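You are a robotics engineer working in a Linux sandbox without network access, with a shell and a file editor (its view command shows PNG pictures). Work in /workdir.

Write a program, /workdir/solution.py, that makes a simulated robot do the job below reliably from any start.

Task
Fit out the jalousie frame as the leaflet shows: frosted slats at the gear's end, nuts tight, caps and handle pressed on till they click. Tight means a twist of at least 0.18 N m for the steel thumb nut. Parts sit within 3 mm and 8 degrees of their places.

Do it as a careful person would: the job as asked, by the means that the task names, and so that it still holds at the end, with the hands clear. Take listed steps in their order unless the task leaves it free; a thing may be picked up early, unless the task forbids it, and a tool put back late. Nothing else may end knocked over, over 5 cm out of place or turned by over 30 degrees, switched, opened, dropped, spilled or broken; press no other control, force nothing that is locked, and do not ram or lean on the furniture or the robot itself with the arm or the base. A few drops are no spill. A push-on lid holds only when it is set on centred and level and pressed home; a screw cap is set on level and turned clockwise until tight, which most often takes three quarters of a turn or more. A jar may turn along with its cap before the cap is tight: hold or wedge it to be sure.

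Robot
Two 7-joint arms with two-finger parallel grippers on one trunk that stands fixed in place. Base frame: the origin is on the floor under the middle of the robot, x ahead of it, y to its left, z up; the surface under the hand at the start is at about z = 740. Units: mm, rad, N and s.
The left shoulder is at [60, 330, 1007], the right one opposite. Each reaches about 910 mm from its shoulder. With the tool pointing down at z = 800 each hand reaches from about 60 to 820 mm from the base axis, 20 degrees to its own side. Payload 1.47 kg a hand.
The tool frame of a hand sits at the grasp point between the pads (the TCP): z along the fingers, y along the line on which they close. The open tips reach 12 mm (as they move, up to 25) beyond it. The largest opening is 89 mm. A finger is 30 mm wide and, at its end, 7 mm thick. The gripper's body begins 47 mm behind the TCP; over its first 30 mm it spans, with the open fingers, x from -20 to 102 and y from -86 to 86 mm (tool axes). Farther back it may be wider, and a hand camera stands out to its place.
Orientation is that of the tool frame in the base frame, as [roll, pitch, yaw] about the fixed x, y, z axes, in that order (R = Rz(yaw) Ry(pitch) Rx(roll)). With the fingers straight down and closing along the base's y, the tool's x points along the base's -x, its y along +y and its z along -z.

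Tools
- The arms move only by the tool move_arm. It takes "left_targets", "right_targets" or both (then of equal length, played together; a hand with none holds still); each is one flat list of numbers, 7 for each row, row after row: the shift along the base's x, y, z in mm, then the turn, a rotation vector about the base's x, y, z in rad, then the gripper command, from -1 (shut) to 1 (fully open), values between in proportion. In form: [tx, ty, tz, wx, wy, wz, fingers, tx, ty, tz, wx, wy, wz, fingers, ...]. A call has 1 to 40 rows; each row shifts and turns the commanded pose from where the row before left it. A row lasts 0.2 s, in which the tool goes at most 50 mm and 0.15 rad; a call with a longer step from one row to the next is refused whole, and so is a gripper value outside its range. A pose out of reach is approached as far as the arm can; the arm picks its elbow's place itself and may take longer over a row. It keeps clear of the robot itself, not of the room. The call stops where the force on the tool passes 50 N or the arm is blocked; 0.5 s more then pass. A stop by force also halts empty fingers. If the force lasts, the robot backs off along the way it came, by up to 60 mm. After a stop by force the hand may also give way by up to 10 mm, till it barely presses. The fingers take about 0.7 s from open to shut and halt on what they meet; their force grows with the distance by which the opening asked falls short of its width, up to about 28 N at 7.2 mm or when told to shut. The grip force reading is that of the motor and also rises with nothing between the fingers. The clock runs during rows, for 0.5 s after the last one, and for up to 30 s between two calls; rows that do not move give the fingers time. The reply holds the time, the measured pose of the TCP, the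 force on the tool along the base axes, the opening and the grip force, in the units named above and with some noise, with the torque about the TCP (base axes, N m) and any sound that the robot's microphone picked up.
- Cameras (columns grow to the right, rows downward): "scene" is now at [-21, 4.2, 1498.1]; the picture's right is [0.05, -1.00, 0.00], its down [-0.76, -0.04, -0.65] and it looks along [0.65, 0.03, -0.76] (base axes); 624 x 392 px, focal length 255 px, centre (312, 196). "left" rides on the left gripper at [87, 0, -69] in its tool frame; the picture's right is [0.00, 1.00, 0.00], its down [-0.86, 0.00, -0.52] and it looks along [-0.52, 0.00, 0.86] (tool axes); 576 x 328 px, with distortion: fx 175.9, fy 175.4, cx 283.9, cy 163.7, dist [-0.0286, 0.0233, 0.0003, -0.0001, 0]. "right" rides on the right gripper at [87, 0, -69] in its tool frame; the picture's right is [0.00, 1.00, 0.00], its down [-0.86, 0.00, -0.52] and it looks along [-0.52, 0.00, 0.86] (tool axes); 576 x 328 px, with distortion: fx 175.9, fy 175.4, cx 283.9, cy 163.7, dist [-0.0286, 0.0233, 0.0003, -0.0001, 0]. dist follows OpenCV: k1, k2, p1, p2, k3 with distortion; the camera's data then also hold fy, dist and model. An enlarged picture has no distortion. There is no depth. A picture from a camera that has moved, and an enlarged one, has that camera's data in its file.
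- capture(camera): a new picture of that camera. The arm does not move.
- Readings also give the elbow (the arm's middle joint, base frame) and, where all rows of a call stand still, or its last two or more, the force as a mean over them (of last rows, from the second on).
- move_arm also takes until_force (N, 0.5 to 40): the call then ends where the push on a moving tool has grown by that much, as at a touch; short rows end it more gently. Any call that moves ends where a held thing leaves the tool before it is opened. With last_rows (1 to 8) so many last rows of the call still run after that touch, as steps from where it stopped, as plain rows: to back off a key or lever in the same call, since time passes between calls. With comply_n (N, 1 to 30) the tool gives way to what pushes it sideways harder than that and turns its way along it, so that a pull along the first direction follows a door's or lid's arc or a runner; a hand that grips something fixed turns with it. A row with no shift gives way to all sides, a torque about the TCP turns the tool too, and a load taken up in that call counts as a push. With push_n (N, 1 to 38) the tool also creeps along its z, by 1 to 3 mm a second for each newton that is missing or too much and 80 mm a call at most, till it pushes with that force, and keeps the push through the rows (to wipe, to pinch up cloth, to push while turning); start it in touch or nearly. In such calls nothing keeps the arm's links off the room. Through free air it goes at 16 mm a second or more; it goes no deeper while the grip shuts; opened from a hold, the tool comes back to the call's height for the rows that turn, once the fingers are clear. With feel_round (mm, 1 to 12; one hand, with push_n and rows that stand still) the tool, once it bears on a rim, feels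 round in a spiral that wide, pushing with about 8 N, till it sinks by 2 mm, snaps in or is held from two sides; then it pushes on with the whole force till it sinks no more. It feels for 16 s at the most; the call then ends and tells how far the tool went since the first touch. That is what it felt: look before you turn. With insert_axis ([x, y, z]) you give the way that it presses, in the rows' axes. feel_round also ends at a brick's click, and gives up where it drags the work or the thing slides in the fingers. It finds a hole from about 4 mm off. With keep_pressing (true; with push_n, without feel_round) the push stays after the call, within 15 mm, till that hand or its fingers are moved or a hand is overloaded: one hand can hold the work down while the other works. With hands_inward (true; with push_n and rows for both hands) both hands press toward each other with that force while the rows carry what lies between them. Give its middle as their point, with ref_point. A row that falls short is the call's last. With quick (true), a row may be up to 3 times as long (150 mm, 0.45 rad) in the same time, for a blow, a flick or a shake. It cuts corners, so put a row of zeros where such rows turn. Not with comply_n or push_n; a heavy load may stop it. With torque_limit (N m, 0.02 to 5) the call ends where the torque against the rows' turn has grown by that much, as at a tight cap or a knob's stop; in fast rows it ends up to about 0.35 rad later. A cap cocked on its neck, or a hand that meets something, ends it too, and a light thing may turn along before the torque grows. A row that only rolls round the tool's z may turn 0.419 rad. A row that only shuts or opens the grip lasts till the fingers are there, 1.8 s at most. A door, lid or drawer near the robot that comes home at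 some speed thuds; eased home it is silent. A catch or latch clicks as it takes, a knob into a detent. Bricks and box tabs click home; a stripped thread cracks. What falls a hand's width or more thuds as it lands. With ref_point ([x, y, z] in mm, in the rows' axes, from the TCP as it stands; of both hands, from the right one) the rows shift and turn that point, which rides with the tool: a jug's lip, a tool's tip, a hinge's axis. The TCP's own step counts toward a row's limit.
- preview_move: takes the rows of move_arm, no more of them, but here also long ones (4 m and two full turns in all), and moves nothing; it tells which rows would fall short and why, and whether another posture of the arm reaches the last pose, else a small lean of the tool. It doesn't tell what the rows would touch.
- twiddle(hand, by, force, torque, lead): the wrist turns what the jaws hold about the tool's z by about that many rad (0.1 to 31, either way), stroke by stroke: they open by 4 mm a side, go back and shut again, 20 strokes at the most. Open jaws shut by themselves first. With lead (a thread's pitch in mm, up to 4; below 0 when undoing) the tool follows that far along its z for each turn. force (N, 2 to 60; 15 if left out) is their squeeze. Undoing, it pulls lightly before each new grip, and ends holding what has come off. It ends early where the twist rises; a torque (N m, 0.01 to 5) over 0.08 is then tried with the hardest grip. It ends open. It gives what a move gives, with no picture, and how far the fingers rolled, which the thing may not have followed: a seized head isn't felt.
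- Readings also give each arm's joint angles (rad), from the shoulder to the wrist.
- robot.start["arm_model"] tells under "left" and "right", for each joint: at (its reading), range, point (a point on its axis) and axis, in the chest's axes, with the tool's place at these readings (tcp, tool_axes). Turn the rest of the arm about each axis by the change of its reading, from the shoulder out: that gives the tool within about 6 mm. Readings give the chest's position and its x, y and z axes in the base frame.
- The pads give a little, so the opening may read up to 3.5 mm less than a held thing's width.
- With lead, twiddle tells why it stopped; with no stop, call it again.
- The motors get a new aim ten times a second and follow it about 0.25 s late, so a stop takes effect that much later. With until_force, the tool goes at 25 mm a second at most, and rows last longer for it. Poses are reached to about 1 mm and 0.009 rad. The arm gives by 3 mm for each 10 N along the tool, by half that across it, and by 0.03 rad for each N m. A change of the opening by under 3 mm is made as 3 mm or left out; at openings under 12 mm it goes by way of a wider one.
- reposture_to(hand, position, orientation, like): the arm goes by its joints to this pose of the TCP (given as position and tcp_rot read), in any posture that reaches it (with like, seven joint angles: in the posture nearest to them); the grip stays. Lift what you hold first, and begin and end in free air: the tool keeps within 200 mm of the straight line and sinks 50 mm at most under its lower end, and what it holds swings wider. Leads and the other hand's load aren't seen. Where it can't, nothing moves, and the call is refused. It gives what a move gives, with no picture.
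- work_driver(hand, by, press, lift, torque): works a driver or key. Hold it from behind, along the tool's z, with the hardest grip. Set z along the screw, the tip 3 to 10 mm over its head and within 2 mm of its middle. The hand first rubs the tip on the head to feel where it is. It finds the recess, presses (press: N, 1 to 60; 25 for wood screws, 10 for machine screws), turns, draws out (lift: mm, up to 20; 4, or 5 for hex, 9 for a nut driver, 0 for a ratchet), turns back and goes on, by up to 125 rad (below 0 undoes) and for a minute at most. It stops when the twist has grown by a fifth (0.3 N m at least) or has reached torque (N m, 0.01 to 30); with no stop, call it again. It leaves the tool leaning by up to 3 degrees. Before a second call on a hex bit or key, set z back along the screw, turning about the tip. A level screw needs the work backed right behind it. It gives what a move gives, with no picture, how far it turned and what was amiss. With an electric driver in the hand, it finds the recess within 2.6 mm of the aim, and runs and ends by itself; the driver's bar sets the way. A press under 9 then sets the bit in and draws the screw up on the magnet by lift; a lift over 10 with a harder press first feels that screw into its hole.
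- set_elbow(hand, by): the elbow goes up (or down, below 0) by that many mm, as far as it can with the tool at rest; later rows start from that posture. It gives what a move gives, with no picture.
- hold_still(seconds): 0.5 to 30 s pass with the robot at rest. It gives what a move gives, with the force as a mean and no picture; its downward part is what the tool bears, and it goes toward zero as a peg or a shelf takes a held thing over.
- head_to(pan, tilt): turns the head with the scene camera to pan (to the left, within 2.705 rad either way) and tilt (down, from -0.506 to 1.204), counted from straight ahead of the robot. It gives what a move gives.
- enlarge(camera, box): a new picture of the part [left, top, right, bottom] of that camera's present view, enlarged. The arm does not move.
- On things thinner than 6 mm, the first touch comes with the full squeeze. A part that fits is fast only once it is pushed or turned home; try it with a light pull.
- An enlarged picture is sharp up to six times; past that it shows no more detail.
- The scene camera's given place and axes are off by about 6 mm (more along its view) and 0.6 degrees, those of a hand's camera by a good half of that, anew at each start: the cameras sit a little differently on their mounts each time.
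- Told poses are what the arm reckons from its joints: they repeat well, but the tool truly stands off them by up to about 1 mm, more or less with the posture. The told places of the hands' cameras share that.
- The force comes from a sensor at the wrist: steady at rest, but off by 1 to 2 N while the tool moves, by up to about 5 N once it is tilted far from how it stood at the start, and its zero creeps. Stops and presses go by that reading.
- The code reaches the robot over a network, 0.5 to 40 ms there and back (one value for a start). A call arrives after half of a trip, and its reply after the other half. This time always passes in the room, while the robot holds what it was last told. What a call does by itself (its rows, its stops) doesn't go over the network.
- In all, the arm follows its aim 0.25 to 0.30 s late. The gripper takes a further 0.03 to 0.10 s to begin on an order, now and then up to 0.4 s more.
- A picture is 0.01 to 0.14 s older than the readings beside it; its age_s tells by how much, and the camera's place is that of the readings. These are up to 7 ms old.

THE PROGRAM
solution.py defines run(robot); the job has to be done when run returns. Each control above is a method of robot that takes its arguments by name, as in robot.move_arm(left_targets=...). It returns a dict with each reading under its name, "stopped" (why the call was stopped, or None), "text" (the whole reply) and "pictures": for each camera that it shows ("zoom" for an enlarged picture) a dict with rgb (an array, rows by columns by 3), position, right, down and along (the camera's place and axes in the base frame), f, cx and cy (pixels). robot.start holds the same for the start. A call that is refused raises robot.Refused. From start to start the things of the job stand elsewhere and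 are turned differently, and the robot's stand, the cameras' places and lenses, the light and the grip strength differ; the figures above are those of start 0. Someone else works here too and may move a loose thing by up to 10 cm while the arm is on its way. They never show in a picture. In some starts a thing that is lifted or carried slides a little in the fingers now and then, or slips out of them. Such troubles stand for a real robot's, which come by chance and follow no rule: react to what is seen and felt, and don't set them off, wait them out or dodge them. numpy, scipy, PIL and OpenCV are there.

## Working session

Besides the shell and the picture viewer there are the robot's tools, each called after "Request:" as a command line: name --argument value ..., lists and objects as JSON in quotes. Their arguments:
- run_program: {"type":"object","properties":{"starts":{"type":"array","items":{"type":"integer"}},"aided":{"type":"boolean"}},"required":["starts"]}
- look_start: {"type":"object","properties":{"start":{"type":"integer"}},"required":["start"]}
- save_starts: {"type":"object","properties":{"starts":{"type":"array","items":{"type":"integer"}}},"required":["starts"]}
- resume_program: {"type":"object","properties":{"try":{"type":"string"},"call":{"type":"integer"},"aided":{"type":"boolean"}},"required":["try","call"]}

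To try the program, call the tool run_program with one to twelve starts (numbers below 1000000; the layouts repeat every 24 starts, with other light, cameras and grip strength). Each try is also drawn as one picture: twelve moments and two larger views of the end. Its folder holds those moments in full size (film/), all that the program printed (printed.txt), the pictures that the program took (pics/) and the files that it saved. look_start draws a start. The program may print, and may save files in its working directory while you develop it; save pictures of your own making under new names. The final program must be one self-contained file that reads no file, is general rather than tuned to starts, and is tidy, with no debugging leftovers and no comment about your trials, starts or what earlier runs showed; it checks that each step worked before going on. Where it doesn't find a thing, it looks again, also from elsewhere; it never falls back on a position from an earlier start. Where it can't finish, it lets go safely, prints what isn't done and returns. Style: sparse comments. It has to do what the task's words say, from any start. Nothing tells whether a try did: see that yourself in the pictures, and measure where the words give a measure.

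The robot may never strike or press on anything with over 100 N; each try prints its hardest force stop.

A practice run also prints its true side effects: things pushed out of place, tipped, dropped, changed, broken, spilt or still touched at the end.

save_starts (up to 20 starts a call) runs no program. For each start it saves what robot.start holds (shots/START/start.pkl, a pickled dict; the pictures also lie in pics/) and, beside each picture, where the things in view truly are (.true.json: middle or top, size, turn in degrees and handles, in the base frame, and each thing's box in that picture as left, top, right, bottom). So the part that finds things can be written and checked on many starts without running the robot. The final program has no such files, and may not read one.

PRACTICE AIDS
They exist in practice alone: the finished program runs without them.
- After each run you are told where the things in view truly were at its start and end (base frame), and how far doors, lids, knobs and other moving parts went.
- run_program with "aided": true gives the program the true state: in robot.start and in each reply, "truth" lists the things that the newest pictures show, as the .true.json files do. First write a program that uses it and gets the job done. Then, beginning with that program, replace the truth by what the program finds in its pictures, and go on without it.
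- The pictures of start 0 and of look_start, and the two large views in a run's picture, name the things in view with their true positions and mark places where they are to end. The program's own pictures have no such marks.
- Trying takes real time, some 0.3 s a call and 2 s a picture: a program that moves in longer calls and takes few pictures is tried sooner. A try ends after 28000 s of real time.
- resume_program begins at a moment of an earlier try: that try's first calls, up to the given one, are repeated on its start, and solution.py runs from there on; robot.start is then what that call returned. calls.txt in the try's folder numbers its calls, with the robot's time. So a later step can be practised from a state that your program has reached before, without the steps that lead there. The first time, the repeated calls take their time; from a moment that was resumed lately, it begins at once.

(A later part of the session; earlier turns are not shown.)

View /workdir/runs/022_start52/film.png

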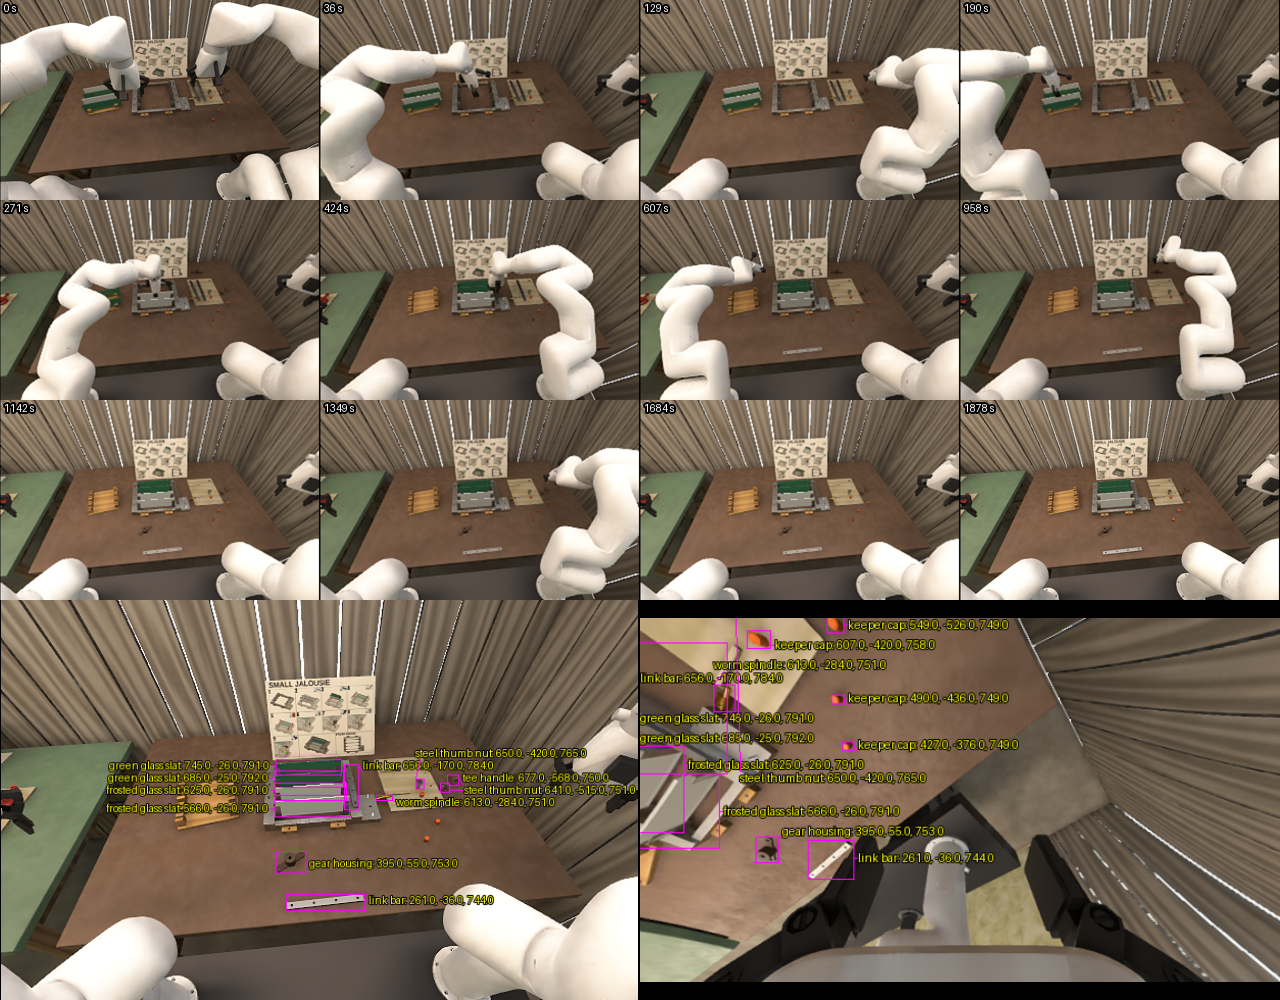

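```bash
cd /workdir && wc -l src/*.py && cat build.sh && cat src/p1_geom.py src/p2_vision.py
```

```text
  317 src/p1_geom.py
  371 src/p2_vision.py
  207 src/p3_arm.py
  224 src/p4_plan.py
  274 src/p5_scene.py
  371 src/p6_job.py
 1764 total
#!/bin/bash
cd /workdir; cat src/p[1-9]*.py "$@" > solution.py; python3 -m py_compile solution.py && wc -l solution.py
"""Fits out the jalousie frame in the leaflet's order.

Things are found by matching edge models to pictures. Grasps are chosen by
reach and clearance, and every joint is checked by depth, force or sound.
"""
import contextlib
import functools
import itertools

import cv2
import numpy as np
from scipy.spatial.transform import Rotation

DEG = np.pi / 180
EX, EY, EZ = np.eye(3)
TABLE = 740.0


class Trouble(Exception):
    """A step did not work."""


# Geometry. Poses are 4 x 4 matrices.

def norm(v):
    return np.linalg.norm(v, axis=-1)


def unit(v):
    return v / np.maximum(norm(v), 1e-12)[..., None]


def turn(w):
    a = np.sqrt(w[0] ** 2 + w[1] ** 2 + w[2] ** 2)
    if a < 1e-12:
        return np.eye(3)
    x, y, z = w[0] / a, w[1] / a, w[2] / a
    K = np.array([[0, -z, y], [z, 0, -x], [-y, x, 0]])
    return np.eye(3) + np.sin(a) * K + (1 - np.cos(a)) * K @ K


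def rotvec(R):
    return Rotation.from_matrix(R).as_rotvec()


def angle(a, b):
    return np.arccos(np.clip(unit(a) @ unit(b), -1, 1))


def swing(a, b):
    """The shortest rotation that takes direction a to b."""
    return turn(unit(np.cross(a, b)) * angle(a, b))


def pose(t=(0, 0, 0), R=np.eye(3)):
    X = np.eye(4)
    X[:3, :3], X[:3, 3] = R, t
    return X


def inverse(X):
    return pose(-X[:3, 3] @ X[:3, :3], X[:3, :3].T)


def moved(X, shift):
    return pose(X[:3, 3] + shift, X[:3, :3])


def into(X, P):
    return (P - X[:3, 3]) @ X[:3, :3]


def out_of(X, P):
    return P @ X[:3, :3].T + X[:3, 3]


def pointing(yaw, lean=0.0):
    """Fingers down, the camera's side toward yaw, the fingertips leaning that way."""
    return turn(yaw * EZ) @ turn(-lean * EY) @ np.diag([1.0, -1, -1])


class Shape:
    """Boxes and upright rods: their edges for matching, their bulk for hiding and clearance."""

    def __init__(self, step):
        self.step = step
        self.P, self.T = np.zeros((0, 3)), np.zeros((0, 3))
        self.boxes, self.rods, self.pillows = [], [], []
        self.skin = None

    def add(self, P, T):
        self.P, self.T = np.vstack([self.P, P]), np.vstack([self.T, np.broadcast_to(T, P.shape)])

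    def spread(self, a, b):
        n = int(norm(b - a) / self.step + 0.7)
        return a + np.outer((np.arange(n) + 0.5) / max(n, 1), b - a)

    def line(self, a, b):
        a, b = np.array(a, float), np.array(b, float)
        self.add(self.spread(a, b), unit(b - a))

    def ring(self, x, y, z, r):
        a = np.linspace(0, 2 * np.pi, max(12, int(2 * np.pi * r / self.step)), endpoint=False)
        c, s = np.cos(a), np.sin(a)
        self.add(np.c_[x + r * c, y + r * s, z + 0 * a], np.c_[-s, c, 0 * a])

    def box(self, a, b, edges='all'):
        lo, hi = np.minimum(a, b).astype(float), np.maximum(a, b).astype(float)
        self.boxes.append((lo, hi))
        for k, u, v in itertools.product(range(3), (lo, hi), (lo, hi)):
            a = lo.copy()
            a[k - 1], a[k - 2] = u[k - 1], v[k - 2]
            b = np.where(np.arange(3) == k, hi, a)
            if {'all': True, 'upper': b[2] == hi[2], 'top': a[2] == hi[2], 'none': False}[edges]:
                self.line(a, b)

    def rod(self, x, y, z0, z1, r, rims=(0, 1)):
        self.rods.append((x, y, z0, z1, r))
        for k in rims:
            self.ring(x, y, (z0, z1)[k], r)

    def pillow(self, lo, hi, r):
        lo, hi = np.array(lo, float), np.array(hi, float)
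        self.pillows.append((lo + r, hi - r, r))
        self.boxes.append((lo + 0.3 * r, hi - 0.3 * r))

    def outline(self, eye):
        """Points and tangents of the edges seen from eye."""
        P, T = [self.P], [self.T]
        for x, y, z0, z1, r in self.rods:
            e = eye[:2] - (x, y)
            c = r / max(norm(e), r)
            e = unit(e)
            for side in (-1, 1):
                q = (x, y) + r * (c * e + side * np.sqrt(1 - c * c) * np.array([-e[1], e[0]]))
                P.append(self.spread(np.r_[q, z0], np.r_[q, z1]))
                T.append(np.broadcast_to(EZ, P[-1].shape))
        for (lo, hi, r), axis, side in itertools.product(self.pillows, np.eye(3), (-1, 1)):
            n = side * unit(np.cross(axis, eye - (lo + hi) / 2))
            corner = np.where(n > 0, hi, lo)
            P.append(self.spread(np.where(axis, lo, corner), np.where(axis, hi, corner)) + r * n)
            T.append(np.broadcast_to(axis, P[-1].shape))
        P, T = np.vstack(P), np.vstack(T)
        seen = ~self.hides(P, eye)
        return P[seen], T[seen]

    def hides(self, P, eye, skin=0.12):
        d = eye - P
        d = np.where(np.abs(d) < 1e-9, 1e-9, d)
        hidden = np.zeros(len(P), bool)
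        for lo, hi in self.boxes:
            a, b = (lo + skin - P) / d, (hi - skin - P) / d
            hidden |= np.maximum(np.minimum(a, b).max(1), 0) < np.minimum(np.maximum(a, b).min(1), 1)
        A = d[:, 0] ** 2 + d[:, 1] ** 2
        for x, y, z0, z1, r in self.rods:
            u, v = P[:, 0] - x, P[:, 1] - y
            B = u * d[:, 0] + v * d[:, 1]
            w = np.sqrt(np.maximum(B * B - A * (u * u + v * v - (r - skin) ** 2), 0))
            a, b = (z0 + skin - P[:, 2]) / d[:, 2], (z1 - skin - P[:, 2]) / d[:, 2]
            enter = np.maximum(np.maximum((-B - w) / A, np.minimum(a, b)), 0)
            hidden |= enter < np.minimum(np.minimum((w - B) / A, np.maximum(a, b)), 1)
        return hidden

    def distance(self, P):
        d = np.full(len(P), 1e4)
        for lo, hi in self.boxes:
            q = np.maximum(lo - P, P - hi)
            d = np.minimum(d, norm(np.maximum(q, 0)) + np.minimum(q.max(1), 0))
        for x, y, z0, z1, r in self.rods:
            q = np.c_[np.hypot(P[:, 0] - x, P[:, 1] - y) - r, np.maximum(z0 - P[:, 2], P[:, 2] - z1)]
            d = np.minimum(d, norm(np.maximum(q, 0)) + np.minimum(q.max(1), 0))
        return d

    def bounds(self):
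        return self.cloud().min(0), self.cloud().max(0)

    def cloud(self):
        """Points on the surface."""
        if self.skin is None:
            ticks = lambda a, b: np.linspace(a, b, int((b - a) / max(4, (b - a) / 32)) + 2)
            points = []
            for lo, hi in self.boxes:
                G = np.stack(np.meshgrid(*map(ticks, lo, hi)), -1).reshape(-1, 3)
                points.append(G[((G == lo) | (G == hi)).any(1)])
            for x, y, z0, z1, r in self.rods:
                a, z = np.meshgrid(np.linspace(0, 2 * np.pi, 8 + 4 * int(r / 3), endpoint=False), ticks(z0, z1))
                points.append(np.c_[x + r * np.cos(a.ravel()), y + r * np.sin(a.ravel()), z.ravel()])
            self.skin = np.vstack(points)
        return self.skin


# Models. Fixtures have their origin on the table, parts in their middle.

ROWS, SLOTS = (-90, -30, 30, 90), (-75, -25, 25, 75)
PIN_Y, JAMB_TOP, PLATE_TOP = 145, 40, 20
GEAR, STUD_X = np.array([-85.0, -200, 0]), 40


def frame_shape(step, pins):
    s = Shape(step)
    s.box([-139.8, -159.7, 0], [-30.2, -225, PLATE_TOP], 'upper')
    for side in (-1, 1):
        s.box([-139.8, side * 125, 0], [139.8, side * 159.7, JAMB_TOP], 'upper')
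        s.box([side * 122.2, -125, 0], [side * 139.8, 125, 29.2], 'top')
        for end in (-1, 1):
            s.box([end * 139.8, side * 55.4, 0], [end * 157.7, side * 104.6, 17], 'top')
        for x in ROWS:
            s.box([x - 7, side * 104, 0], [x + 7, side * 125, 72], 'none')
    if pins:
        s.step = 1.0
        s.ring(*GEAR[:2], PLATE_TOP, 4.5)
        tips = [(x, y, JAMB_TOP, 61.7 if abs(x) > 60 else 53) for x in ROWS for y in (-PIN_Y, PIN_Y)]
        for x, y, foot, top in tips + [(GEAR[0] + d, GEAR[1], PLATE_TOP, 40) for d in (-STUD_X, STUD_X)]:
            s.rod(x, y, foot, top - 1, 2.8, rims=())
            s.ring(x, y, top, 1.8)
    return s


def board_shape(step, whole=True):
    s = Shape(step)
    if whole:
        s.box([-134.8, -99.8, 0], [134.8, 99.8, 8.7], 'top')
    else:
        for u, v in itertools.product((-1, 1), (-1, 1)):
            s.box([u * 128, v * 93, 0], [u * 138, v * 103, 9], 'none')
    for x in (-60, 60):
        s.box([x - 3.6, 12, 9], [x + 3.6, 90, 16], 'none')
    s.rod(105, -75, 9, 22, 9.9)
    for x, y in ((-35, -75), (-35, -25), (39, -75)):
        s.rod(x, y, 9, 21, 2.5, rims=())
    return s


def rack_shape(step, filled=()):
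    s = Shape(step)
    s.box([-100, -100, 0], [100, 100, 12], 'top')
    for x, u, v in itertools.product(SLOTS, (-1, 1), (-1, 1)):
        s.box([x + 3.7 * u, 72.4 * v, 12], [x + 16 * u, 97 * v, 42], 'top')
    for x in filled:
        s.box([x - 2.5, -119.8, 12], [x + 2.5, 119.8, 87])
    return s


def leaflet_shape(step):
    s = Shape(step)
    s.box([0, -220, 0], [3, 220, 300], 'none')
    for a, b in (((-210, 0), (-210, 300)), ((210, 0), (210, 300)), ((-210, 0), (210, 0)), ((-210, 300), (210, 300))):
        s.line((0, *a), (0, *b))
    return s


def part_shape(kind, step):
    s = Shape(step)
    if kind == 'slat':
        s.box([-2.5, -119.8, -37.5], [2.5, 119.8, 37.5])
    elif kind == 'bar':
        s.box([-106, -9, -4.5], [106, 9, 4.5])
        for x in ROWS:
            s.ring(x, 0, 4.5, 3.2)
    elif kind == 'cap':
        s.rod(0, 0, -9, 7, 7.5)
        s.rod(0, 0, 7, 9, 5.5, rims=(1,))
        s.ring(0, 0, -9, 3.8)
    elif kind == 'spindle':
        s.rod(0, 0, -26.8, -15, 3.9)
        s.rod(0, 0, -15, 6, 8.9)
        s.rod(0, 0, 6, 26.6, 3.9)
        s.rod(0, 0, -28, 28, 2.8)
    elif kind == 'housing':
        s.rod(0, 0, -13.5, 13.5, 17)
        s.ring(0, 0, 13.5, 5.3)
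        s.box([-34, -10, -13.5], [34, 10, -8.3], 'none')
        for side in (-1, 1):
            s.rod(side * STUD_X, 0, -13.5, -8.3, 10.5)
            s.ring(side * STUD_X, 0, -8.3, 4.4)
            for z in (-13.5, -8.3):
                s.line([-34, side * 10, z], [34, side * 10, z])
    elif kind == 'nut':
        s.rod(0, 0, -16, 5, 7.5)
        s.rod(0, 0, 5, 16, 12.6)
        for z in (-16, 16):
            s.ring(0, 0, z, 3.5)
    elif kind == 'handle':
        s.rod(0, 0, -16, 6.2, 7.9)
        s.rod(0, 0, 6.2, 7.8, 6.3, rims=(1,))
        s.ring(0, 0, -16, 4.5)
        s.pillow([-23.9, -4.1, 1.8], [23.9, 4.1, 16], 3)
    return s


def tip_reach(width):
    """How far the fingertips stand beyond the TCP at this opening."""
    return np.sqrt(55 ** 2 - (width / 2 - 9) ** 2) - 29.9


@functools.lru_cache(None)
def hand_shape(width):
    s, h, tip = Shape(10), width / 2, tip_reach(width)
    for side in (-1, 1):
        s.box([-15.5, side * h, tip - 40], [15.5, side * (h + 7), tip], 'none')
        s.box([-8.5, side * h, tip - 40], [8.5, side * (h + 13.5), tip - 9], 'none')
        s.box([-14, side * h, tip - 56], [14, side * (h + 22), tip - 39], 'none')
        s.box([-14, side * h, tip - 90], [14, side * min(h + 50, 86), tip - 54], 'none')
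    s.box([-27, -52, -80], [30, 52, -47], 'none')
    s.box([-57, -17, -122], [-30, 17, -79], 'none')
    s.box([-39, -52, -200], [39, 52, -80], 'none')
    s.box([30, -16, -128], [112, 16, -76], 'none')
    s.box([80, -16, -80], [103, 16, -65], 'none')
    return s


COUNTS = {'slat': 4, 'bar': 2, 'cap': 4, 'spindle': 1, 'housing': 1, 'nut': 2, 'handle': 1}
LONG, ROUND = ('slat', 'bar'), ('cap', 'spindle', 'nut')
FINE = {kind: part_shape(kind, 2.0 if kind in LONG else 0.8) for kind in COUNTS}
FRAME, BARE_FRAME = frame_shape(3, True), frame_shape(4, False)
BOARD, BOARD_TRIM = board_shape(3), board_shape(3, whole=False)
RACK, LEAFLET = rack_shape(3), leaflet_shape(5)


# Vision

class Lens:
    """What is learnt about a camera: its mounting error and the colour that it gives to grey steel."""

    def __init__(self):
        self.error, self.grey = np.zeros(6), np.ones(3)

    def balance(self, photos, frame):
        jambs = np.array([[x, y, JAMB_TOP] for x in range(-130, 131, 10) for y in (-153, -135, 135, 153)])
        self.grey = self.grey * np.median(colours(out_of(frame, jambs), photos), 0)


class Photo:
    """An enlarged picture. Blockers are (shape, pose) of things in the way."""

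    def __init__(self, picture, lens, blockers=()):
        self.rgb, self.f, self.lens, self.blockers = picture['rgb'], picture['f'], lens, list(blockers)
        self.centre = np.array([picture['cx'], picture['cy']]) - 0.5
        self.size = np.array(self.rgb.shape[1::-1])
        axes = Rotation.from_matrix(np.c_[picture['right'], picture['down'], picture['along']])
        self.told = pose(picture['position'], axes.as_matrix())
        image = cv2.GaussianBlur(tone(self.rgb), (0, 0), 1.0)
        self.slopes = np.dstack([cv2.Sobel(image, -1, 1, 0, scale=1 / 8), cv2.Sobel(image, -1, 0, 1, scale=1 / 8)])
        self.grain = max(0.25, float(np.percentile(np.sqrt((self.slopes[::3, ::3] ** 2).mean(2)), 35)))

    @property
    def camera(self):
        return self.told @ pose(self.lens.error[:3], turn(self.lens.error[3:]))

    def project(self, P):
        q = into(self.camera, P)
        return self.centre + self.f * q[..., :2] / np.maximum(q[..., 2:], 1)

    def shows(self, P, blockers=()):
        uv = self.project(P)
        seen = ((uv > 4) & (uv < self.size - 5)).all(1)
        for shape, X in self.blockers + list(blockers):
            seen[seen] = ~shape.hides(into(X, P[seen]), into(X, self.camera[:3, 3]), skin=-0.5)
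        return seen

    def edges(self, uv, n, reach):
        """Offset and strength of the likeliest edge along each normal."""
        steps = np.arange(-int(reach) - 2, int(reach) + 3)
        t = np.c_[n[:, 1], -n[:, 0]]
        slopes = 0
        for along in (-2, 0, 2):
            at = ((uv + along * t)[:, None] + steps[:, None] * n[:, None]).astype(np.float32)
            slopes = slopes + cv2.remap(self.slopes, at, None, cv2.INTER_LINEAR) / 3
        square = lambda d: ((slopes[..., :3] * d[:, None, :1] + slopes[..., 3:] * d[:, None, 1:]) ** 2).mean(2)
        g = np.sqrt(square(n))
        mid, floor = g[:, 1:-1], 1.5 * self.grain
        upright = (g * g / (g * g + square(t) + 1e-6))[:, 1:-1]
        strength = (mid >= g[:, :-2]) & (mid > g[:, 2:]) & (mid > floor)
        strength = strength * mid / (mid + 2 * floor) * upright ** 3
        j = (strength * np.exp(-(steps[1:-1] / reach) ** 2)).argmax(1)
        i = np.arange(len(j))
        a, b, c = g[i, j], g[i, j + 1], g[i, j + 2]
        return steps[j + 1] + np.clip(0.5 * (a - c) / np.minimum(a - 2 * b + c, -1e-6), -0.5, 0.5), strength[i, j]

    def match(self, shape, X, reach, blockers=()):
        """For the model's visible edge points: place, pixels per mm of shift, offset, strength, pixel size."""
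        C = self.camera
        P, T = shape.outline(into(X, C[:3, 3]))
        P, T = out_of(X, P), T @ X[:3, :3].T
        seen = self.shows(P, blockers) & (norm(np.cross(T, unit(P - C[:3, 3]))) > 0.3)
        P, T = P[seen], T[seen]
        if len(P) < 8:
            return None
        uv, q = self.project(P), into(C, P)
        t = unit(self.project(P + 0.01 * T) - uv)
        n = np.c_[-t[:, 1], t[:, 0]]
        pull = np.c_[n, -(n * q[:, :2]).sum(1) / q[:, 2]] * self.f / q[:, 2:] @ C[:3, :3].T
        pixel = np.median(q[:, 2]) / self.f
        return (P, pull, *self.edges(uv, n, max(reach / pixel, 2)), pixel)


def tone(rgb):
    return np.sqrt(rgb.astype(np.float32) + 8) * 24


def colours(P, photos, blockers=()):
    found = [np.ones(3)]
    for photo in photos:
        u, v = np.round(photo.project(P[photo.shows(P, blockers)])).astype(int).T
        found.append((photo.rgb[v, u] + 2.0) / photo.lens.grey)
    return np.vstack(found)


def agreement(shape, X, photos, blockers=()):
    """How much of the model's outline lies on edges of the pictures, from 0 to 1."""
    total, count = 0.0, 10
    for photo in photos:
        found = photo.match(shape, X, 0.6, blockers)
        if found:
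            _, _, offset, strength, pixel = found
            total += (strength * np.exp(-0.5 * (offset / max(1.0, 0.45 / pixel)) ** 2)).sum()
            count += len(offset)
    return total / count


def refine(shape, X, photos, shift, twist, reaches, blockers=(), lens=None, axes=np.eye(3)):
    """Fits a pose to the pictures' edges, and with lens the camera's mounting too.

    shift and twist say how far X may be off along and about the axes, reaches how far to look.
    """
    X0, size = X, 12 + 3 * len(photos)
    spread = np.r_[np.ones(3) * shift, np.ones(3) * twist, [3.5] * 3, [0.007] * 3, [0.3] * (size - 12)]
    basis = np.eye(size)
    basis[:3, :3] = basis[3:6, 3:6] = axes
    prior = basis @ np.diag(spread ** -2.0) @ basis.T
    for reach in reaches:
        drift = np.zeros(size)
        drift[:6] = np.r_[X[:3, 3] - X0[:3, 3], rotvec(X[:3, :3] @ X0[:3, :3].T)]
        if lens is not None:
            drift[6:12] = lens.error
        H, g = prior.copy(), -prior @ drift
        for i, photo in enumerate(photos):
            found = photo.match(shape, X, reach, blockers)
            if not found:
                continue
            P, pull, offset, strength, pixel = found
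            J, C = np.zeros((len(P), size)), photo.camera
            J[:, :6] = np.c_[pull, np.cross(P - X[:3, 3], pull)]
            if lens is not None:
                J[:, 6:12] = -np.c_[pull @ C[:3, :3], np.cross(P - C[:3, 3], pull) @ C[:3, :3]]
            if len(photos) > 1:
                J[:, 12 + 3 * i:15 + 3 * i] = -pull
            weight = 0.15 * strength / (1 + (offset / max(0.4 * reach / pixel, 0.8)) ** 2)
            H += J.T @ (J * weight[:, None])
            g += J.T @ (weight * offset)
        step = np.linalg.solve(H, g)
        X = pose(X[:3, 3] + step[:3], turn(step[3:6]) @ X[:3, :3])
        if lens is not None:
            lens.error += step[6:12]
    return X


class Sheet:
    """The edge directions of some pictures from one viewpoint, laid out on a level plane."""

    def __init__(self, photos, middle, half, cell, margin, blockers=()):
        self.eye, self.middle, self.cell = photos[0].camera[:3, 3], np.array(middle, float), cell
        self.margin = int(margin / cell)
        nx, ny = (np.ones(2) * half / cell).astype(int) + self.margin
        self.corner = self.middle[:2] - cell * np.array([nx - self.margin, ny - self.margin])
        P = self.middle + cell * np.stack(np.mgrid[-nx:nx + 1, -ny:ny + 1, 0:1], -1)[:, :, 0]
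        self.field = np.zeros(P.shape[:2] + (2,), np.float32)
        for photo in photos:
            seen = photo.shows(P[::2, ::2].reshape(-1, 3), blockers).reshape(nx + 1, ny + 1)
            seen = cv2.erode(cv2.resize(seen.astype(np.uint8), P.shape[1::-1]), np.ones((5, 5))) > 0
            if not seen.any():
                continue
            pixels = photo.f * cell / norm(self.eye - self.middle)
            image = cv2.GaussianBlur(tone(photo.rgb), (0, 0), max(0.4 * pixels, 0.3))
            image = cv2.remap(image, photo.project(P).astype(np.float32), None, cv2.INTER_LINEAR,
                              borderMode=cv2.BORDER_REPLICATE)
            image = cv2.GaussianBlur(image, (0, 0), 0.6) - cv2.GaussianBlur(image, (0, 0), 3)
            a, b = cv2.Sobel(image, -1, 0, 1, scale=1 / 8), cv2.Sobel(image, -1, 1, 0, scale=1 / 8)
            m = (a * a + b * b).mean(2)
            ridge = m > 0.6 * cv2.dilate(m, np.ones((3, 3)))
            knee = 1.0 + 8 * np.percentile(m[seen], 35)
            self.field[seen] = (np.dstack([(a * a - b * b).mean(2), (2 * a * b).mean(2)])
                                * (ridge / (m + knee))[..., None])[seen]
        self.field = cv2.GaussianBlur(self.field, (0, 0), 1.0) * 1.5

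    def scores(self, shapes, R, z):
        """The match of the shapes, turned by R and with their origin at height z, at every place."""
        X, m = pose(np.r_[self.middle[:2], z], R), self.margin
        flat = lambda P: (self.eye + (P - self.eye) * (self.middle[2] - self.eye[2]) / (P[:, 2:] - self.eye[2]))[:, :2]
        stencil, length = np.zeros((2 * m + 1, 2 * m + 1, 2), np.float32), 0
        for shape, offset in shapes:
            Y = X @ offset
            P, T = shape.outline(into(Y, self.eye))
            q = flat(out_of(Y, P))
            d = (flat(out_of(Y, P + 0.01 * T)) - q) * 100
            ij = np.clip(np.round((q - self.middle[:2]) / self.cell).astype(int) + m, 0, 2 * m)
            votes = np.c_[d[:, 1] ** 2 - d[:, 0] ** 2, -2 * d[:, 0] * d[:, 1]] / (norm(d)[:, None] + 1e-6)
            np.add.at(stencil, (ij[:, 0], ij[:, 1]), votes)
            length += norm(d).sum()
        return cv2.matchTemplate(self.field, stencil / float(length), cv2.TM_CCORR)

    def search(self, shapes, attitudes, peaks=1, apart=15):
        """(score, pose) for the best places of each attitude (R, z), best first."""
        found = []
        for R, z in attitudes:
            scores = self.scores(shapes, R, z)
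            for _ in range(peaks):
                i, j = np.unravel_index(scores.argmax(), scores.shape)
                found.append((float(scores[i, j]), pose(np.r_[self.corner + self.cell * np.array([i, j]), z], R)))
                cv2.circle(scores, (int(j), int(i)), int(apart / self.cell), -1.0, -1)
        return best_first(found)

    def clutter(self):
        """(strength, place) where edges of several directions meet, strongest first."""
        blur = lambda image: cv2.GaussianBlur(image, (0, 0), 7 / self.cell)
        field = self.field * (norm(self.field) > 0.3)[..., None]
        busy, found = blur(norm(field)) - norm(blur(field)), []
        while busy.max() > 0.06:
            i, j = np.unravel_index(busy.argmax(), busy.shape)
            place = self.corner + self.cell * (np.array([i, j]) - self.margin)
            found.append((float(busy[i, j]), np.r_[place, self.middle[2]]))
            cv2.circle(busy, (int(j), int(i)), int(22 / self.cell), 0.0, -1)
        return found


# The tilts at which parts come to rest, and how far they have rolled then.
RESTING = {'cap': [(0, 0), (90, 0), (180, 0)], 'spindle': [(0, 0), (81, 0), (90, 0), (102, 0)],
           'nut': [(0, 0), (62, 0), (76, 0), (90, 0), (180, 0)], 'handle': [(0, 0), (92, 10), (92, -10), (112, 0)],
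           'housing': [(0, 0)], 'bar': [(0, 0)], 'slat': [(0, 0)]}


def lowest(kind, X):
    return (FINE[kind].cloud() @ X[2, :3]).min() + X[2, 3]


def laid(kind, place, R, floor):
    return pose(np.r_[place[:2], floor - lowest(kind, pose(R=R))], R)


def tilted(tilt, roll=0):
    return turn(tilt * DEG * EX) @ turn(roll * DEG * EZ)


@functools.lru_cache(None)
def attitudes(kind, floor):
    """The ways a part may rest on a level surface, as (R, z)."""
    found = []
    for tilt, roll in RESTING[kind]:
        R = tilted(tilt, roll)
        span = 360 if tilt % 180 else 1 if kind in ROUND else 180
        step = 2 if kind in LONG else {'housing': 6, 'cap': 20}.get(kind, 12)
        found += [(turn(yaw * DEG * EZ) @ R, floor - lowest(kind, pose(R=R))) for yaw in range(0, span, step)]
    return found


def settled(kind, X, floors):
    """X put into the resting pose that it nearly has, if there is one."""
    up = X[2, :3]
    for (tilt, roll), floor in itertools.product(RESTING[kind], floors):
        ups = [tilted(tilt, roll + 180)[2], tilted(tilt, roll)[2]]
        if kind in ROUND:
            ups = [np.r_[unit(up[:2]) * np.sin(tilt * DEG), np.cos(tilt * DEG)]]
        true_up = min(ups, key=lambda u: angle(u, up))
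        Y = laid(kind, X[:3, 3], X[:3, :3] @ swing(true_up, up), floor)
        if angle(true_up, up) < 5 * DEG and abs(Y[2, 3] - X[2, 3]) < 3:
            return Y
    return X


def hues(kind, rgb):
    """Which of the colours a kind of part may have."""
    g, b = (rgb[:, 1:] / rgb[:, :1]).T
    brown = (g < 0.89) & (b > 0.5)
    return {'cap': (b < 0.5) & (g - b < 0.36) & (g < 0.7), 'spindle': (b < 0.5) & (g - b > 0.33), 'housing': brown,
            'handle': brown, 'bar': b > 0.85, 'nut': b > 0.8, 'slat': b > 0}[kind]


def merit(kind, X, photos, blockers=()):
    """How well a part at X agrees with the pictures in outline and colour."""
    share = hues(kind, colours(out_of(X, 0.8 * FINE[kind].cloud()), photos, blockers)).mean()
    return agreement(FINE[kind], X, photos, blockers) * min(1.35 if kind == 'spindle' else 1, 0.1 + 1.8 * share)


def frosted(X, photos, blockers):
    rgb = colours(out_of(X, FINE['slat'].cloud() * [1, 0.6, 0.5] + 12 * EZ), photos, blockers)
    return bool(np.median(rgb[:, 1] / rgb[:, 2]) < 1.1)


def squarest(photos, place):
    """The one picture, in a list, that has this place nearest to its middle."""
    return [min(photos, key=lambda photo: np.abs(photo.project(place) / photo.size - 0.5).max())]


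def best_first(found):
    return sorted(found, key=lambda f: -f[0])


def distinct(found, count, apart, twist=9.0):
    """The best (score, pose) pairs that differ in place or in the direction of their axes."""
    kept = []
    for score, X in best_first(found):
        if all(norm(X[:3, 3] - Y[:3, 3]) > apart or angle(X[:3, 2], Y[:3, 2]) > twist for _, Y in kept):
            kept.append((score, X))
            if len(kept) == count:
                break
    return kept


def along_ray(X, eye, z):
    """X moved along the line of sight to height z."""
    return moved(X, (eye - X[:3, 3]) * (z - X[2, 3]) / (eye[2] - X[2, 3]))


def rivals(kind, X):
    """X and the poses that are easily mistaken for it."""
    if kind == 'slat':
        return [X @ pose([x, y, 0]) for x in (0, -4, 4) for y in (0, -6, 6, -12, 12)]
    if kind == 'bar':
        return [X @ pose([x, 0, 0]) for x in (0, -4, 4, -8, 8, -12, 12)]
    if kind == 'handle':
        return [X @ pose(9 * EZ, turn(a * DEG * EX)) @ pose(-9 * EZ) for a in (0, -10, 10, -19, 19)]
    if kind == 'housing':
        return [X]
    level = unit(np.cross(X[:3, 2], EZ) + 1e-6 * EX)
    swapped = pose(X[:3, 3], turn(np.pi * np.cross(level, X[:3, 2])) @ X[:3, :3])
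    return [Y @ pose([0, 0, z]) for Y in (X, swapped) for z in ((0, -3, 3, -6, 6, -9, 9) if abs(X[2, 2]) < 0.8 else (0,))]


def jolted(X, photos):
    """Poses round X from which a fit may end in a better place."""
    tips = [turn(a * axis) @ X[:3, :3] for axis in X[:3, :3].T for a in (-0.13, 0.13) if abs(axis[2]) < 0.9]
    return [along_ray(pose(X[:3, 3], R), photo.camera[:3, 3], X[2, 3] + rise)
            for R in tips + [X[:3, :3]] for rise in (-2.5, 2.5) for photo in photos]


def grounded(kind, X, eye, heights):
    """The poses along the line of sight in which a part at X neither floats nor sinks in."""
    footprint = (0.55 if kind == 'slat' else 0.75) * FINE[kind].cloud()
    path = [along_ray(X, eye, X[2, 3] - lowest(kind, X) + TABLE + z) for z in (0, 10, 20, 35, 50)]
    floors, found = np.unique(np.round([heights(out_of(Y, footprint)).max() for Y in path], 1)), []
    for floor in floors:
        Y = along_ray(X, eye, X[2, 3] - lowest(kind, X) + floor)
        found.append((-abs(heights(out_of(Y, footprint)).max() - floor), Y))
    return [Y for misfit, Y in found if misfit > max(m for m, _ in found) - 1]


def pinpoint(kind, photos, near, heights, blockers=(), within=26):
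    """(merit, pose) of a part near the pose that it is believed to have."""
    shape, long, stereo = FINE[kind], kind in LONG, len(photos) > 1
    tried = [near, moved(near, 4 * EZ)] if stereo else rivals(kind, near) if long else []
    for photo in photos if within else ():
        cell = max(1.2 if long else 0.7, 1.2 * norm(photo.camera[:3, 3] - near[:3, 3]) / photo.f)
        sheet = Sheet([photo], near[:3, 3], within, cell, 170 if long else 65)
        floor = np.median(heights(out_of(near, shape.cloud())))
        for _, X in distinct(sheet.search([(shape, np.eye(4))], attitudes(kind, round(floor)), 2), 6, 6, 0.3):
            tried += grounded(kind, X, sheet.eye, heights)

    def best(poses, shift, twist, reaches):
        fits = [refine(shape, X, photos, shift, twist, reaches, blockers) for X in poses]
        return best_first([(merit(kind, X, photos, blockers), X) for X in fits if lowest(kind, X) > TABLE - 3]
                          + [(0, near)])[0]

    twist = [0.03, 0.03, 0.1] if long else 0.2
    score, X = 0, best(tried, [4, 4, 0.5], twist, (4, 3, 2, 1.5, 1))[1]
    for hop in range(4 if stereo else 1):
        before, tried = score, rivals(kind, X) + (jolted(X, photos) if hop else [])
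        score, X = best(tried, [3, 3, 1.5 if stereo else 0.3], twist, (2.5, 2, 1.5, 1, 0.7, 0.7))
        Y = settled(kind, X, np.unique(heights(out_of(X, shape.cloud()))))
        rest = best([Y], [1, 1, 0.01], [1e-4, 1e-4, 0.05], (1.5, 1, 0.7))
        if Y is not X and rest[0] > max(0.6, 0.9 * score) or score < max(before + 0.01, 0.15):
            break
    return rest if Y is not X and rest[0] > 0.87 * score else (score, X)


def locate(shape, photos, middle, half, blockers):
    """(agreement, pose) of a fixture that stands somewhere in an area."""
    counts, found = np.ceil(np.ones(2) * half / 230).astype(int), []
    turns = [(turn(yaw * DEG * EZ), TABLE) for yaw in range(-80, 81, 2)]
    for cell in np.ndindex(*counts):
        centre = np.r_[middle[:2] + half * ((2 * np.array(cell) + 1) / counts - 1), TABLE + 0.7 * shape.bounds()[1][2]]
        sheet = Sheet(photos, centre, half / counts, 2.5, 200, blockers)
        found += sheet.search([(shape, np.eye(4))], turns, 2, 20)
    fit = lambda X: refine(shape, X, photos, [12, 12, 0.1], [1e-3, 1e-3, 0.05], (9, 7, 5, 4, 3, 2), blockers)
    best = lambda poses: best_first([(agreement(shape, X, photos, blockers), X) for X in map(fit, poses)])[0]
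    X = best(X for _, X in distinct(found, 5, 15))[1]
    for shifts in (np.outer([0, -50, 50], EX), np.outer([0, -10, 10, -21, 21], EY), np.outer([0, -5, 5], EX)):
        score, X = best([X @ pose(shift) for shift in shifts])
    return score, X
```

```bash
cd /workdir && cat src/p3_arm.py
```

```text
# Arms

LENS_AT, LENS_ALONG = np.array([87.0, 0, -69]), np.array([-0.516, 0, 0.857])
FULL_REACH = 649.0


class Arm:
    def __init__(self, link, side):
        self.link, self.side, self.sign = link, side, 1 if side == 'left' else -1
        start = link.robot.start
        model, chest = start['arm_model'][side], pose(start['chest position'], np.array(start['chest axes']).T)
        self.rest, self.limits = np.array(model['at']), np.array(model['range'])
        self.pivots = out_of(chest, np.array(model['point']))
        self.axes = unit(np.array(model['axis']) @ chest[:3, :3].T)
        self.tool = chest @ pose(model['tcp'], Rotation.from_matrix(np.array(model['tool_axes']).T).as_matrix())
        self.shoulder = self.pivots[0]
        camera, self.optics = camera_of(start['pictures'][side])
        self.mount, self.lens = inverse(self.X) @ camera, Lens()
        self.aim, self.order = self.X, 1.0
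        self.home = pose([300, self.sign * 560, 1080], pointing(self.sign * 0.7))
        self.frame = self.part = self.grasp = self.pick = self.hold = self.gripped = None

    def read(self, name):
        return np.array(self.link.readings[f'{self.side}_{name}'], float)

    @property
    def X(self):
        return pose(self.read('position'), Rotation.from_euler('xyz', self.read('tcp_rot')).as_matrix())

    @property
    def width(self):
        return float(self.read('gripper_width'))

    @property
    def force(self):
        return self.read('ft_force')

    @property
    def joints(self):
        return self.read('joint angles')

    def forward(self, q):
        """The tool's pose and the joints' pivots and axes."""
        R, t, pivots, axes = np.eye(3), np.zeros(3), [], []
        for pivot, axis, change in zip(self.pivots, self.axes, q - self.rest):
            pivots.append(R @ pivot + t)
            axes.append(R @ axis)
            Q = turn(axis * change)
            t, R = t + R @ (pivot - Q @ pivot), R @ Q
        return pose(t, R) @ self.tool, np.array(pivots), np.array(axes)

    def stretch(self, X):
        """The distance from shoulder to wrist that this tool pose needs."""
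        w = X[..., :3, 3] - 247 * X[..., :3, 2] - self.shoulder
        along = (w * X[..., :3, 2]).sum(-1)
        return np.hypot(np.sqrt(np.abs((w * w).sum(-1) - along ** 2)) - 76, along)

    def solve(self, X, q=None):
        """Joint angles for a tool pose, elbow up, or None."""
        if self.stretch(X) > FULL_REACH - 1:
            return None
        if q is None:
            w = X[:3, 3] - 247 * X[:3, 2] - self.shoulder
            bend = 2 * np.arccos(max(self.stretch(X), 200) / (FULL_REACH + 10))
            lift = np.arctan2(norm(w[:2]), w[2]) - bend / 2
            lean = np.arctan2(X[:2, 2] @ unit(w[:2]), -X[2, 2])
            q = np.array([np.arctan2(w[1], w[0]) * np.sign(self.axes[0][2]), lift, 0, bend, 0,
                          np.pi - lift - bend - lean, 0])
            Y, _, axes = self.forward(q)
            x = swing(X[:3, 2], Y[:3, 2]) @ X[:3, 0]
            q[6] = np.arctan2(np.cross(Y[:3, 0], x) @ axes[6], Y[:3, 0] @ x)
        q = np.array(q)
        for _ in range(50):
            Y, pivots, axes = self.forward(q)
            error = np.r_[(X[:3, 3] - Y[:3, 3]) / 300, rotvec(X[:3, :3] @ Y[:3, :3].T)]
            J = np.c_[np.cross(axes, Y[:3, 3] - pivots) / 300, axes].T
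            pseudo = J.T @ np.linalg.inv(J @ J.T + 2e-5 * np.eye(6))
            ease = -q * [0, 0, 0.3, 0, 0.1, 0, 0]
            step = pseudo @ error + ease - pseudo @ (J @ ease)
            q += step * min(1, 0.4 / np.abs(step).max())
            if np.abs(error).max() < 3e-4 and np.abs(step).max() < 0.01:
                break
        q[6] = (q[6] + np.pi) % (2 * np.pi) - np.pi
        return q if np.abs(error).max() < 2e-3 and self.slack(q) > 0.03 and q[3] > 0.4 else None

    def slack(self, q):
        return min((q - self.limits[:, 0]).min(), (self.limits[:, 1] - q).min())

    def bulk(self):
        """(shape, pose) of the hand and the links."""
        solids, ends = [(hand_shape(round(self.width)), self.X)], self.forward(self.joints)[1][[1, 3, 5]]
        for a, b in zip(ends, [*ends[1:], out_of(self.X, -200 * EZ)]):
            link = Shape(10)
            link.rod(0, 0, -50, norm(b - a) + 50, 65, rims=())
            solids.append((link, pose(a, swing(EZ, b - a + 1e-3 * EX))))
        return solids

    def check_grip(self):
        if self.part and self.width < self.gripped - 2.5:
            raise Trouble(f'the {self.part.kind} has slipped')

    def rows(self, rows, **options):
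        """Plays rows of (shift, turn) and returns why they were stopped, if they were."""
        for first in range(0, len(rows), 40):
            part = rows[first:first + 40]
            flat = [float(x) for row in part for x in (*row, self.order)]
            stopped = self.link.call('move_arm', **{self.side + '_targets': flat}, **options)['stopped']
            for row in part:
                self.aim = pose(self.aim[:3, 3] + row[:3], turn(row[3:]) @ self.aim[:3, :3])
            miss = self.X[:3, 3] - self.aim[:3, 3]
            if stopped or set(options) - {'until_force'} or norm(miss) > 8 + 1.5 * norm(self.force):
                self.aim = self.X
            elif norm(miss) < 1.5:
                self.aim = moved(self.aim, 0.25 * miss)
            self.check_grip()
            if stopped:
                return stopped

    def line(self, X, step=30.0, wait=0, **options):
        shift, twist = X[:3, 3] - self.aim[:3, 3], rotvec(X[:3, :3] @ self.aim[:3, :3].T)
        count = int(max(norm(shift) / step, norm(twist) / 0.12)) + 1
        return self.rows([np.r_[shift, twist] / count] * count + [np.zeros(6)] * wait, **options)

    def shift(self, by, step=30.0, **options):
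        return self.line(moved(self.aim, by), step, **options)

    def open_to(self, width):
        self.order = float(np.clip(width / 44.5 - 1, -1, 1))
        self.rows([np.zeros(6)] * 3)

    def bear_down(self, force, lowest_z):
        """Touches down and pushes ever harder until it clicks, giving way to what pushes sideways."""
        clicks, zero = self.link.clicks, self.force
        self.shift((lowest_z - self.aim[2, 3]) * EZ, 1.5, until_force=3)
        for _ in range(24):
            load = self.force - zero
            if self.link.clicks > clicks or load[2] > force - 1 or self.X[2, 3] < lowest_z + 1:
                break
            step = np.r_[0.25 * load[:2], -0.3 * min(10, force + 2 - load[2]), 0, 0, 0]
            if self.rows([step / 2] * 2 + [np.zeros(6)] * 2):
                break
        self.link.note('   push', _, self.X[:3, 3] - self.aim[:3, 3], round(self.X[2, 3] - lowest_z, 1), load)
        self.line(self.X, 5)
        return self.link.clicks > clicks

    def jump(self, X, q, halvings=2):
        """Goes to X by the joints, in shorter legs if the whole way is refused."""
        angles = Rotation.from_matrix(X[:3, :3]).as_euler('xyz')
        try:
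            reply = self.link.call('reposture_to', hand=self.side, position=X[:3, 3].tolist(),
                                   orientation=angles.tolist(), like=q.tolist())
        except Trouble:
            if not halvings:
                raise
            half = (self.joints + q) / 2
            return self.jump(self.forward(half)[0], half, halvings - 1) or self.jump(X, q, halvings - 1)
        self.aim = self.X if reply['stopped'] else X
        self.check_grip()
        return reply['stopped']

    def photo(self, target, span):
        """An enlarged picture of a point, about span mm wide."""
        picture = self.link.enlarge(self.side, self.optics, into(self.X @ self.mount, target), span)
        return Photo(picture, self.lens, [(hand_outline(round(self.width)), self.X)])


def camera_of(picture):
    """A camera's pose, and its focal length, centre and size."""
    return (pose(picture['position'], np.c_[picture['right'], picture['down'], picture['along']]),
            (picture['f'], np.array([picture['cx'], picture['cy']]), np.array(picture['rgb'].shape[1::-1])))


def hand_outline(width):
    """The part of the hand that its own camera sees."""
    s = Shape(10)
    s.boxes = hand_shape(width).boxes[:9]
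    return s


class Link:
    """The robot, its newest readings and what it has heard."""

    def __init__(self, robot):
        self.robot, self.readings, self.clicks, self.still = robot, dict(robot.start), 0, False

    def call(self, name, **arguments):
        try:
            reply = getattr(self.robot, name)(**arguments)
        except self.robot.Refused as refusal:
            raise Trouble(f'{name} was refused: {refusal}')
        self.readings.update(reply)
        heard = ' '.join(line for line in reply['text'].splitlines() if line.startswith('heard'))
        self.clicks += heard.count('snap') + heard.count('click')
        self.still = name in ('hold_still', 'enlarge')
        return reply

    def enlarge(self, camera, optics, q, span):
        """A picture about span mm wide round the point q, which is given in the camera's axes."""
        f, centre, size = optics
        half = size / np.clip(size[0] * q[2] / f / span, 1, 6) / 2
        middle = np.clip(centre + f * q[:2] / max(q[2], 1), half, size - half)
        if not self.still:
            self.call('hold_still', seconds=0.5)
        box = [int(round(x)) for x in np.r_[middle - half, middle + half]]
        return self.call('enlarge', camera=camera, box=box)['pictures']['zoom']
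```

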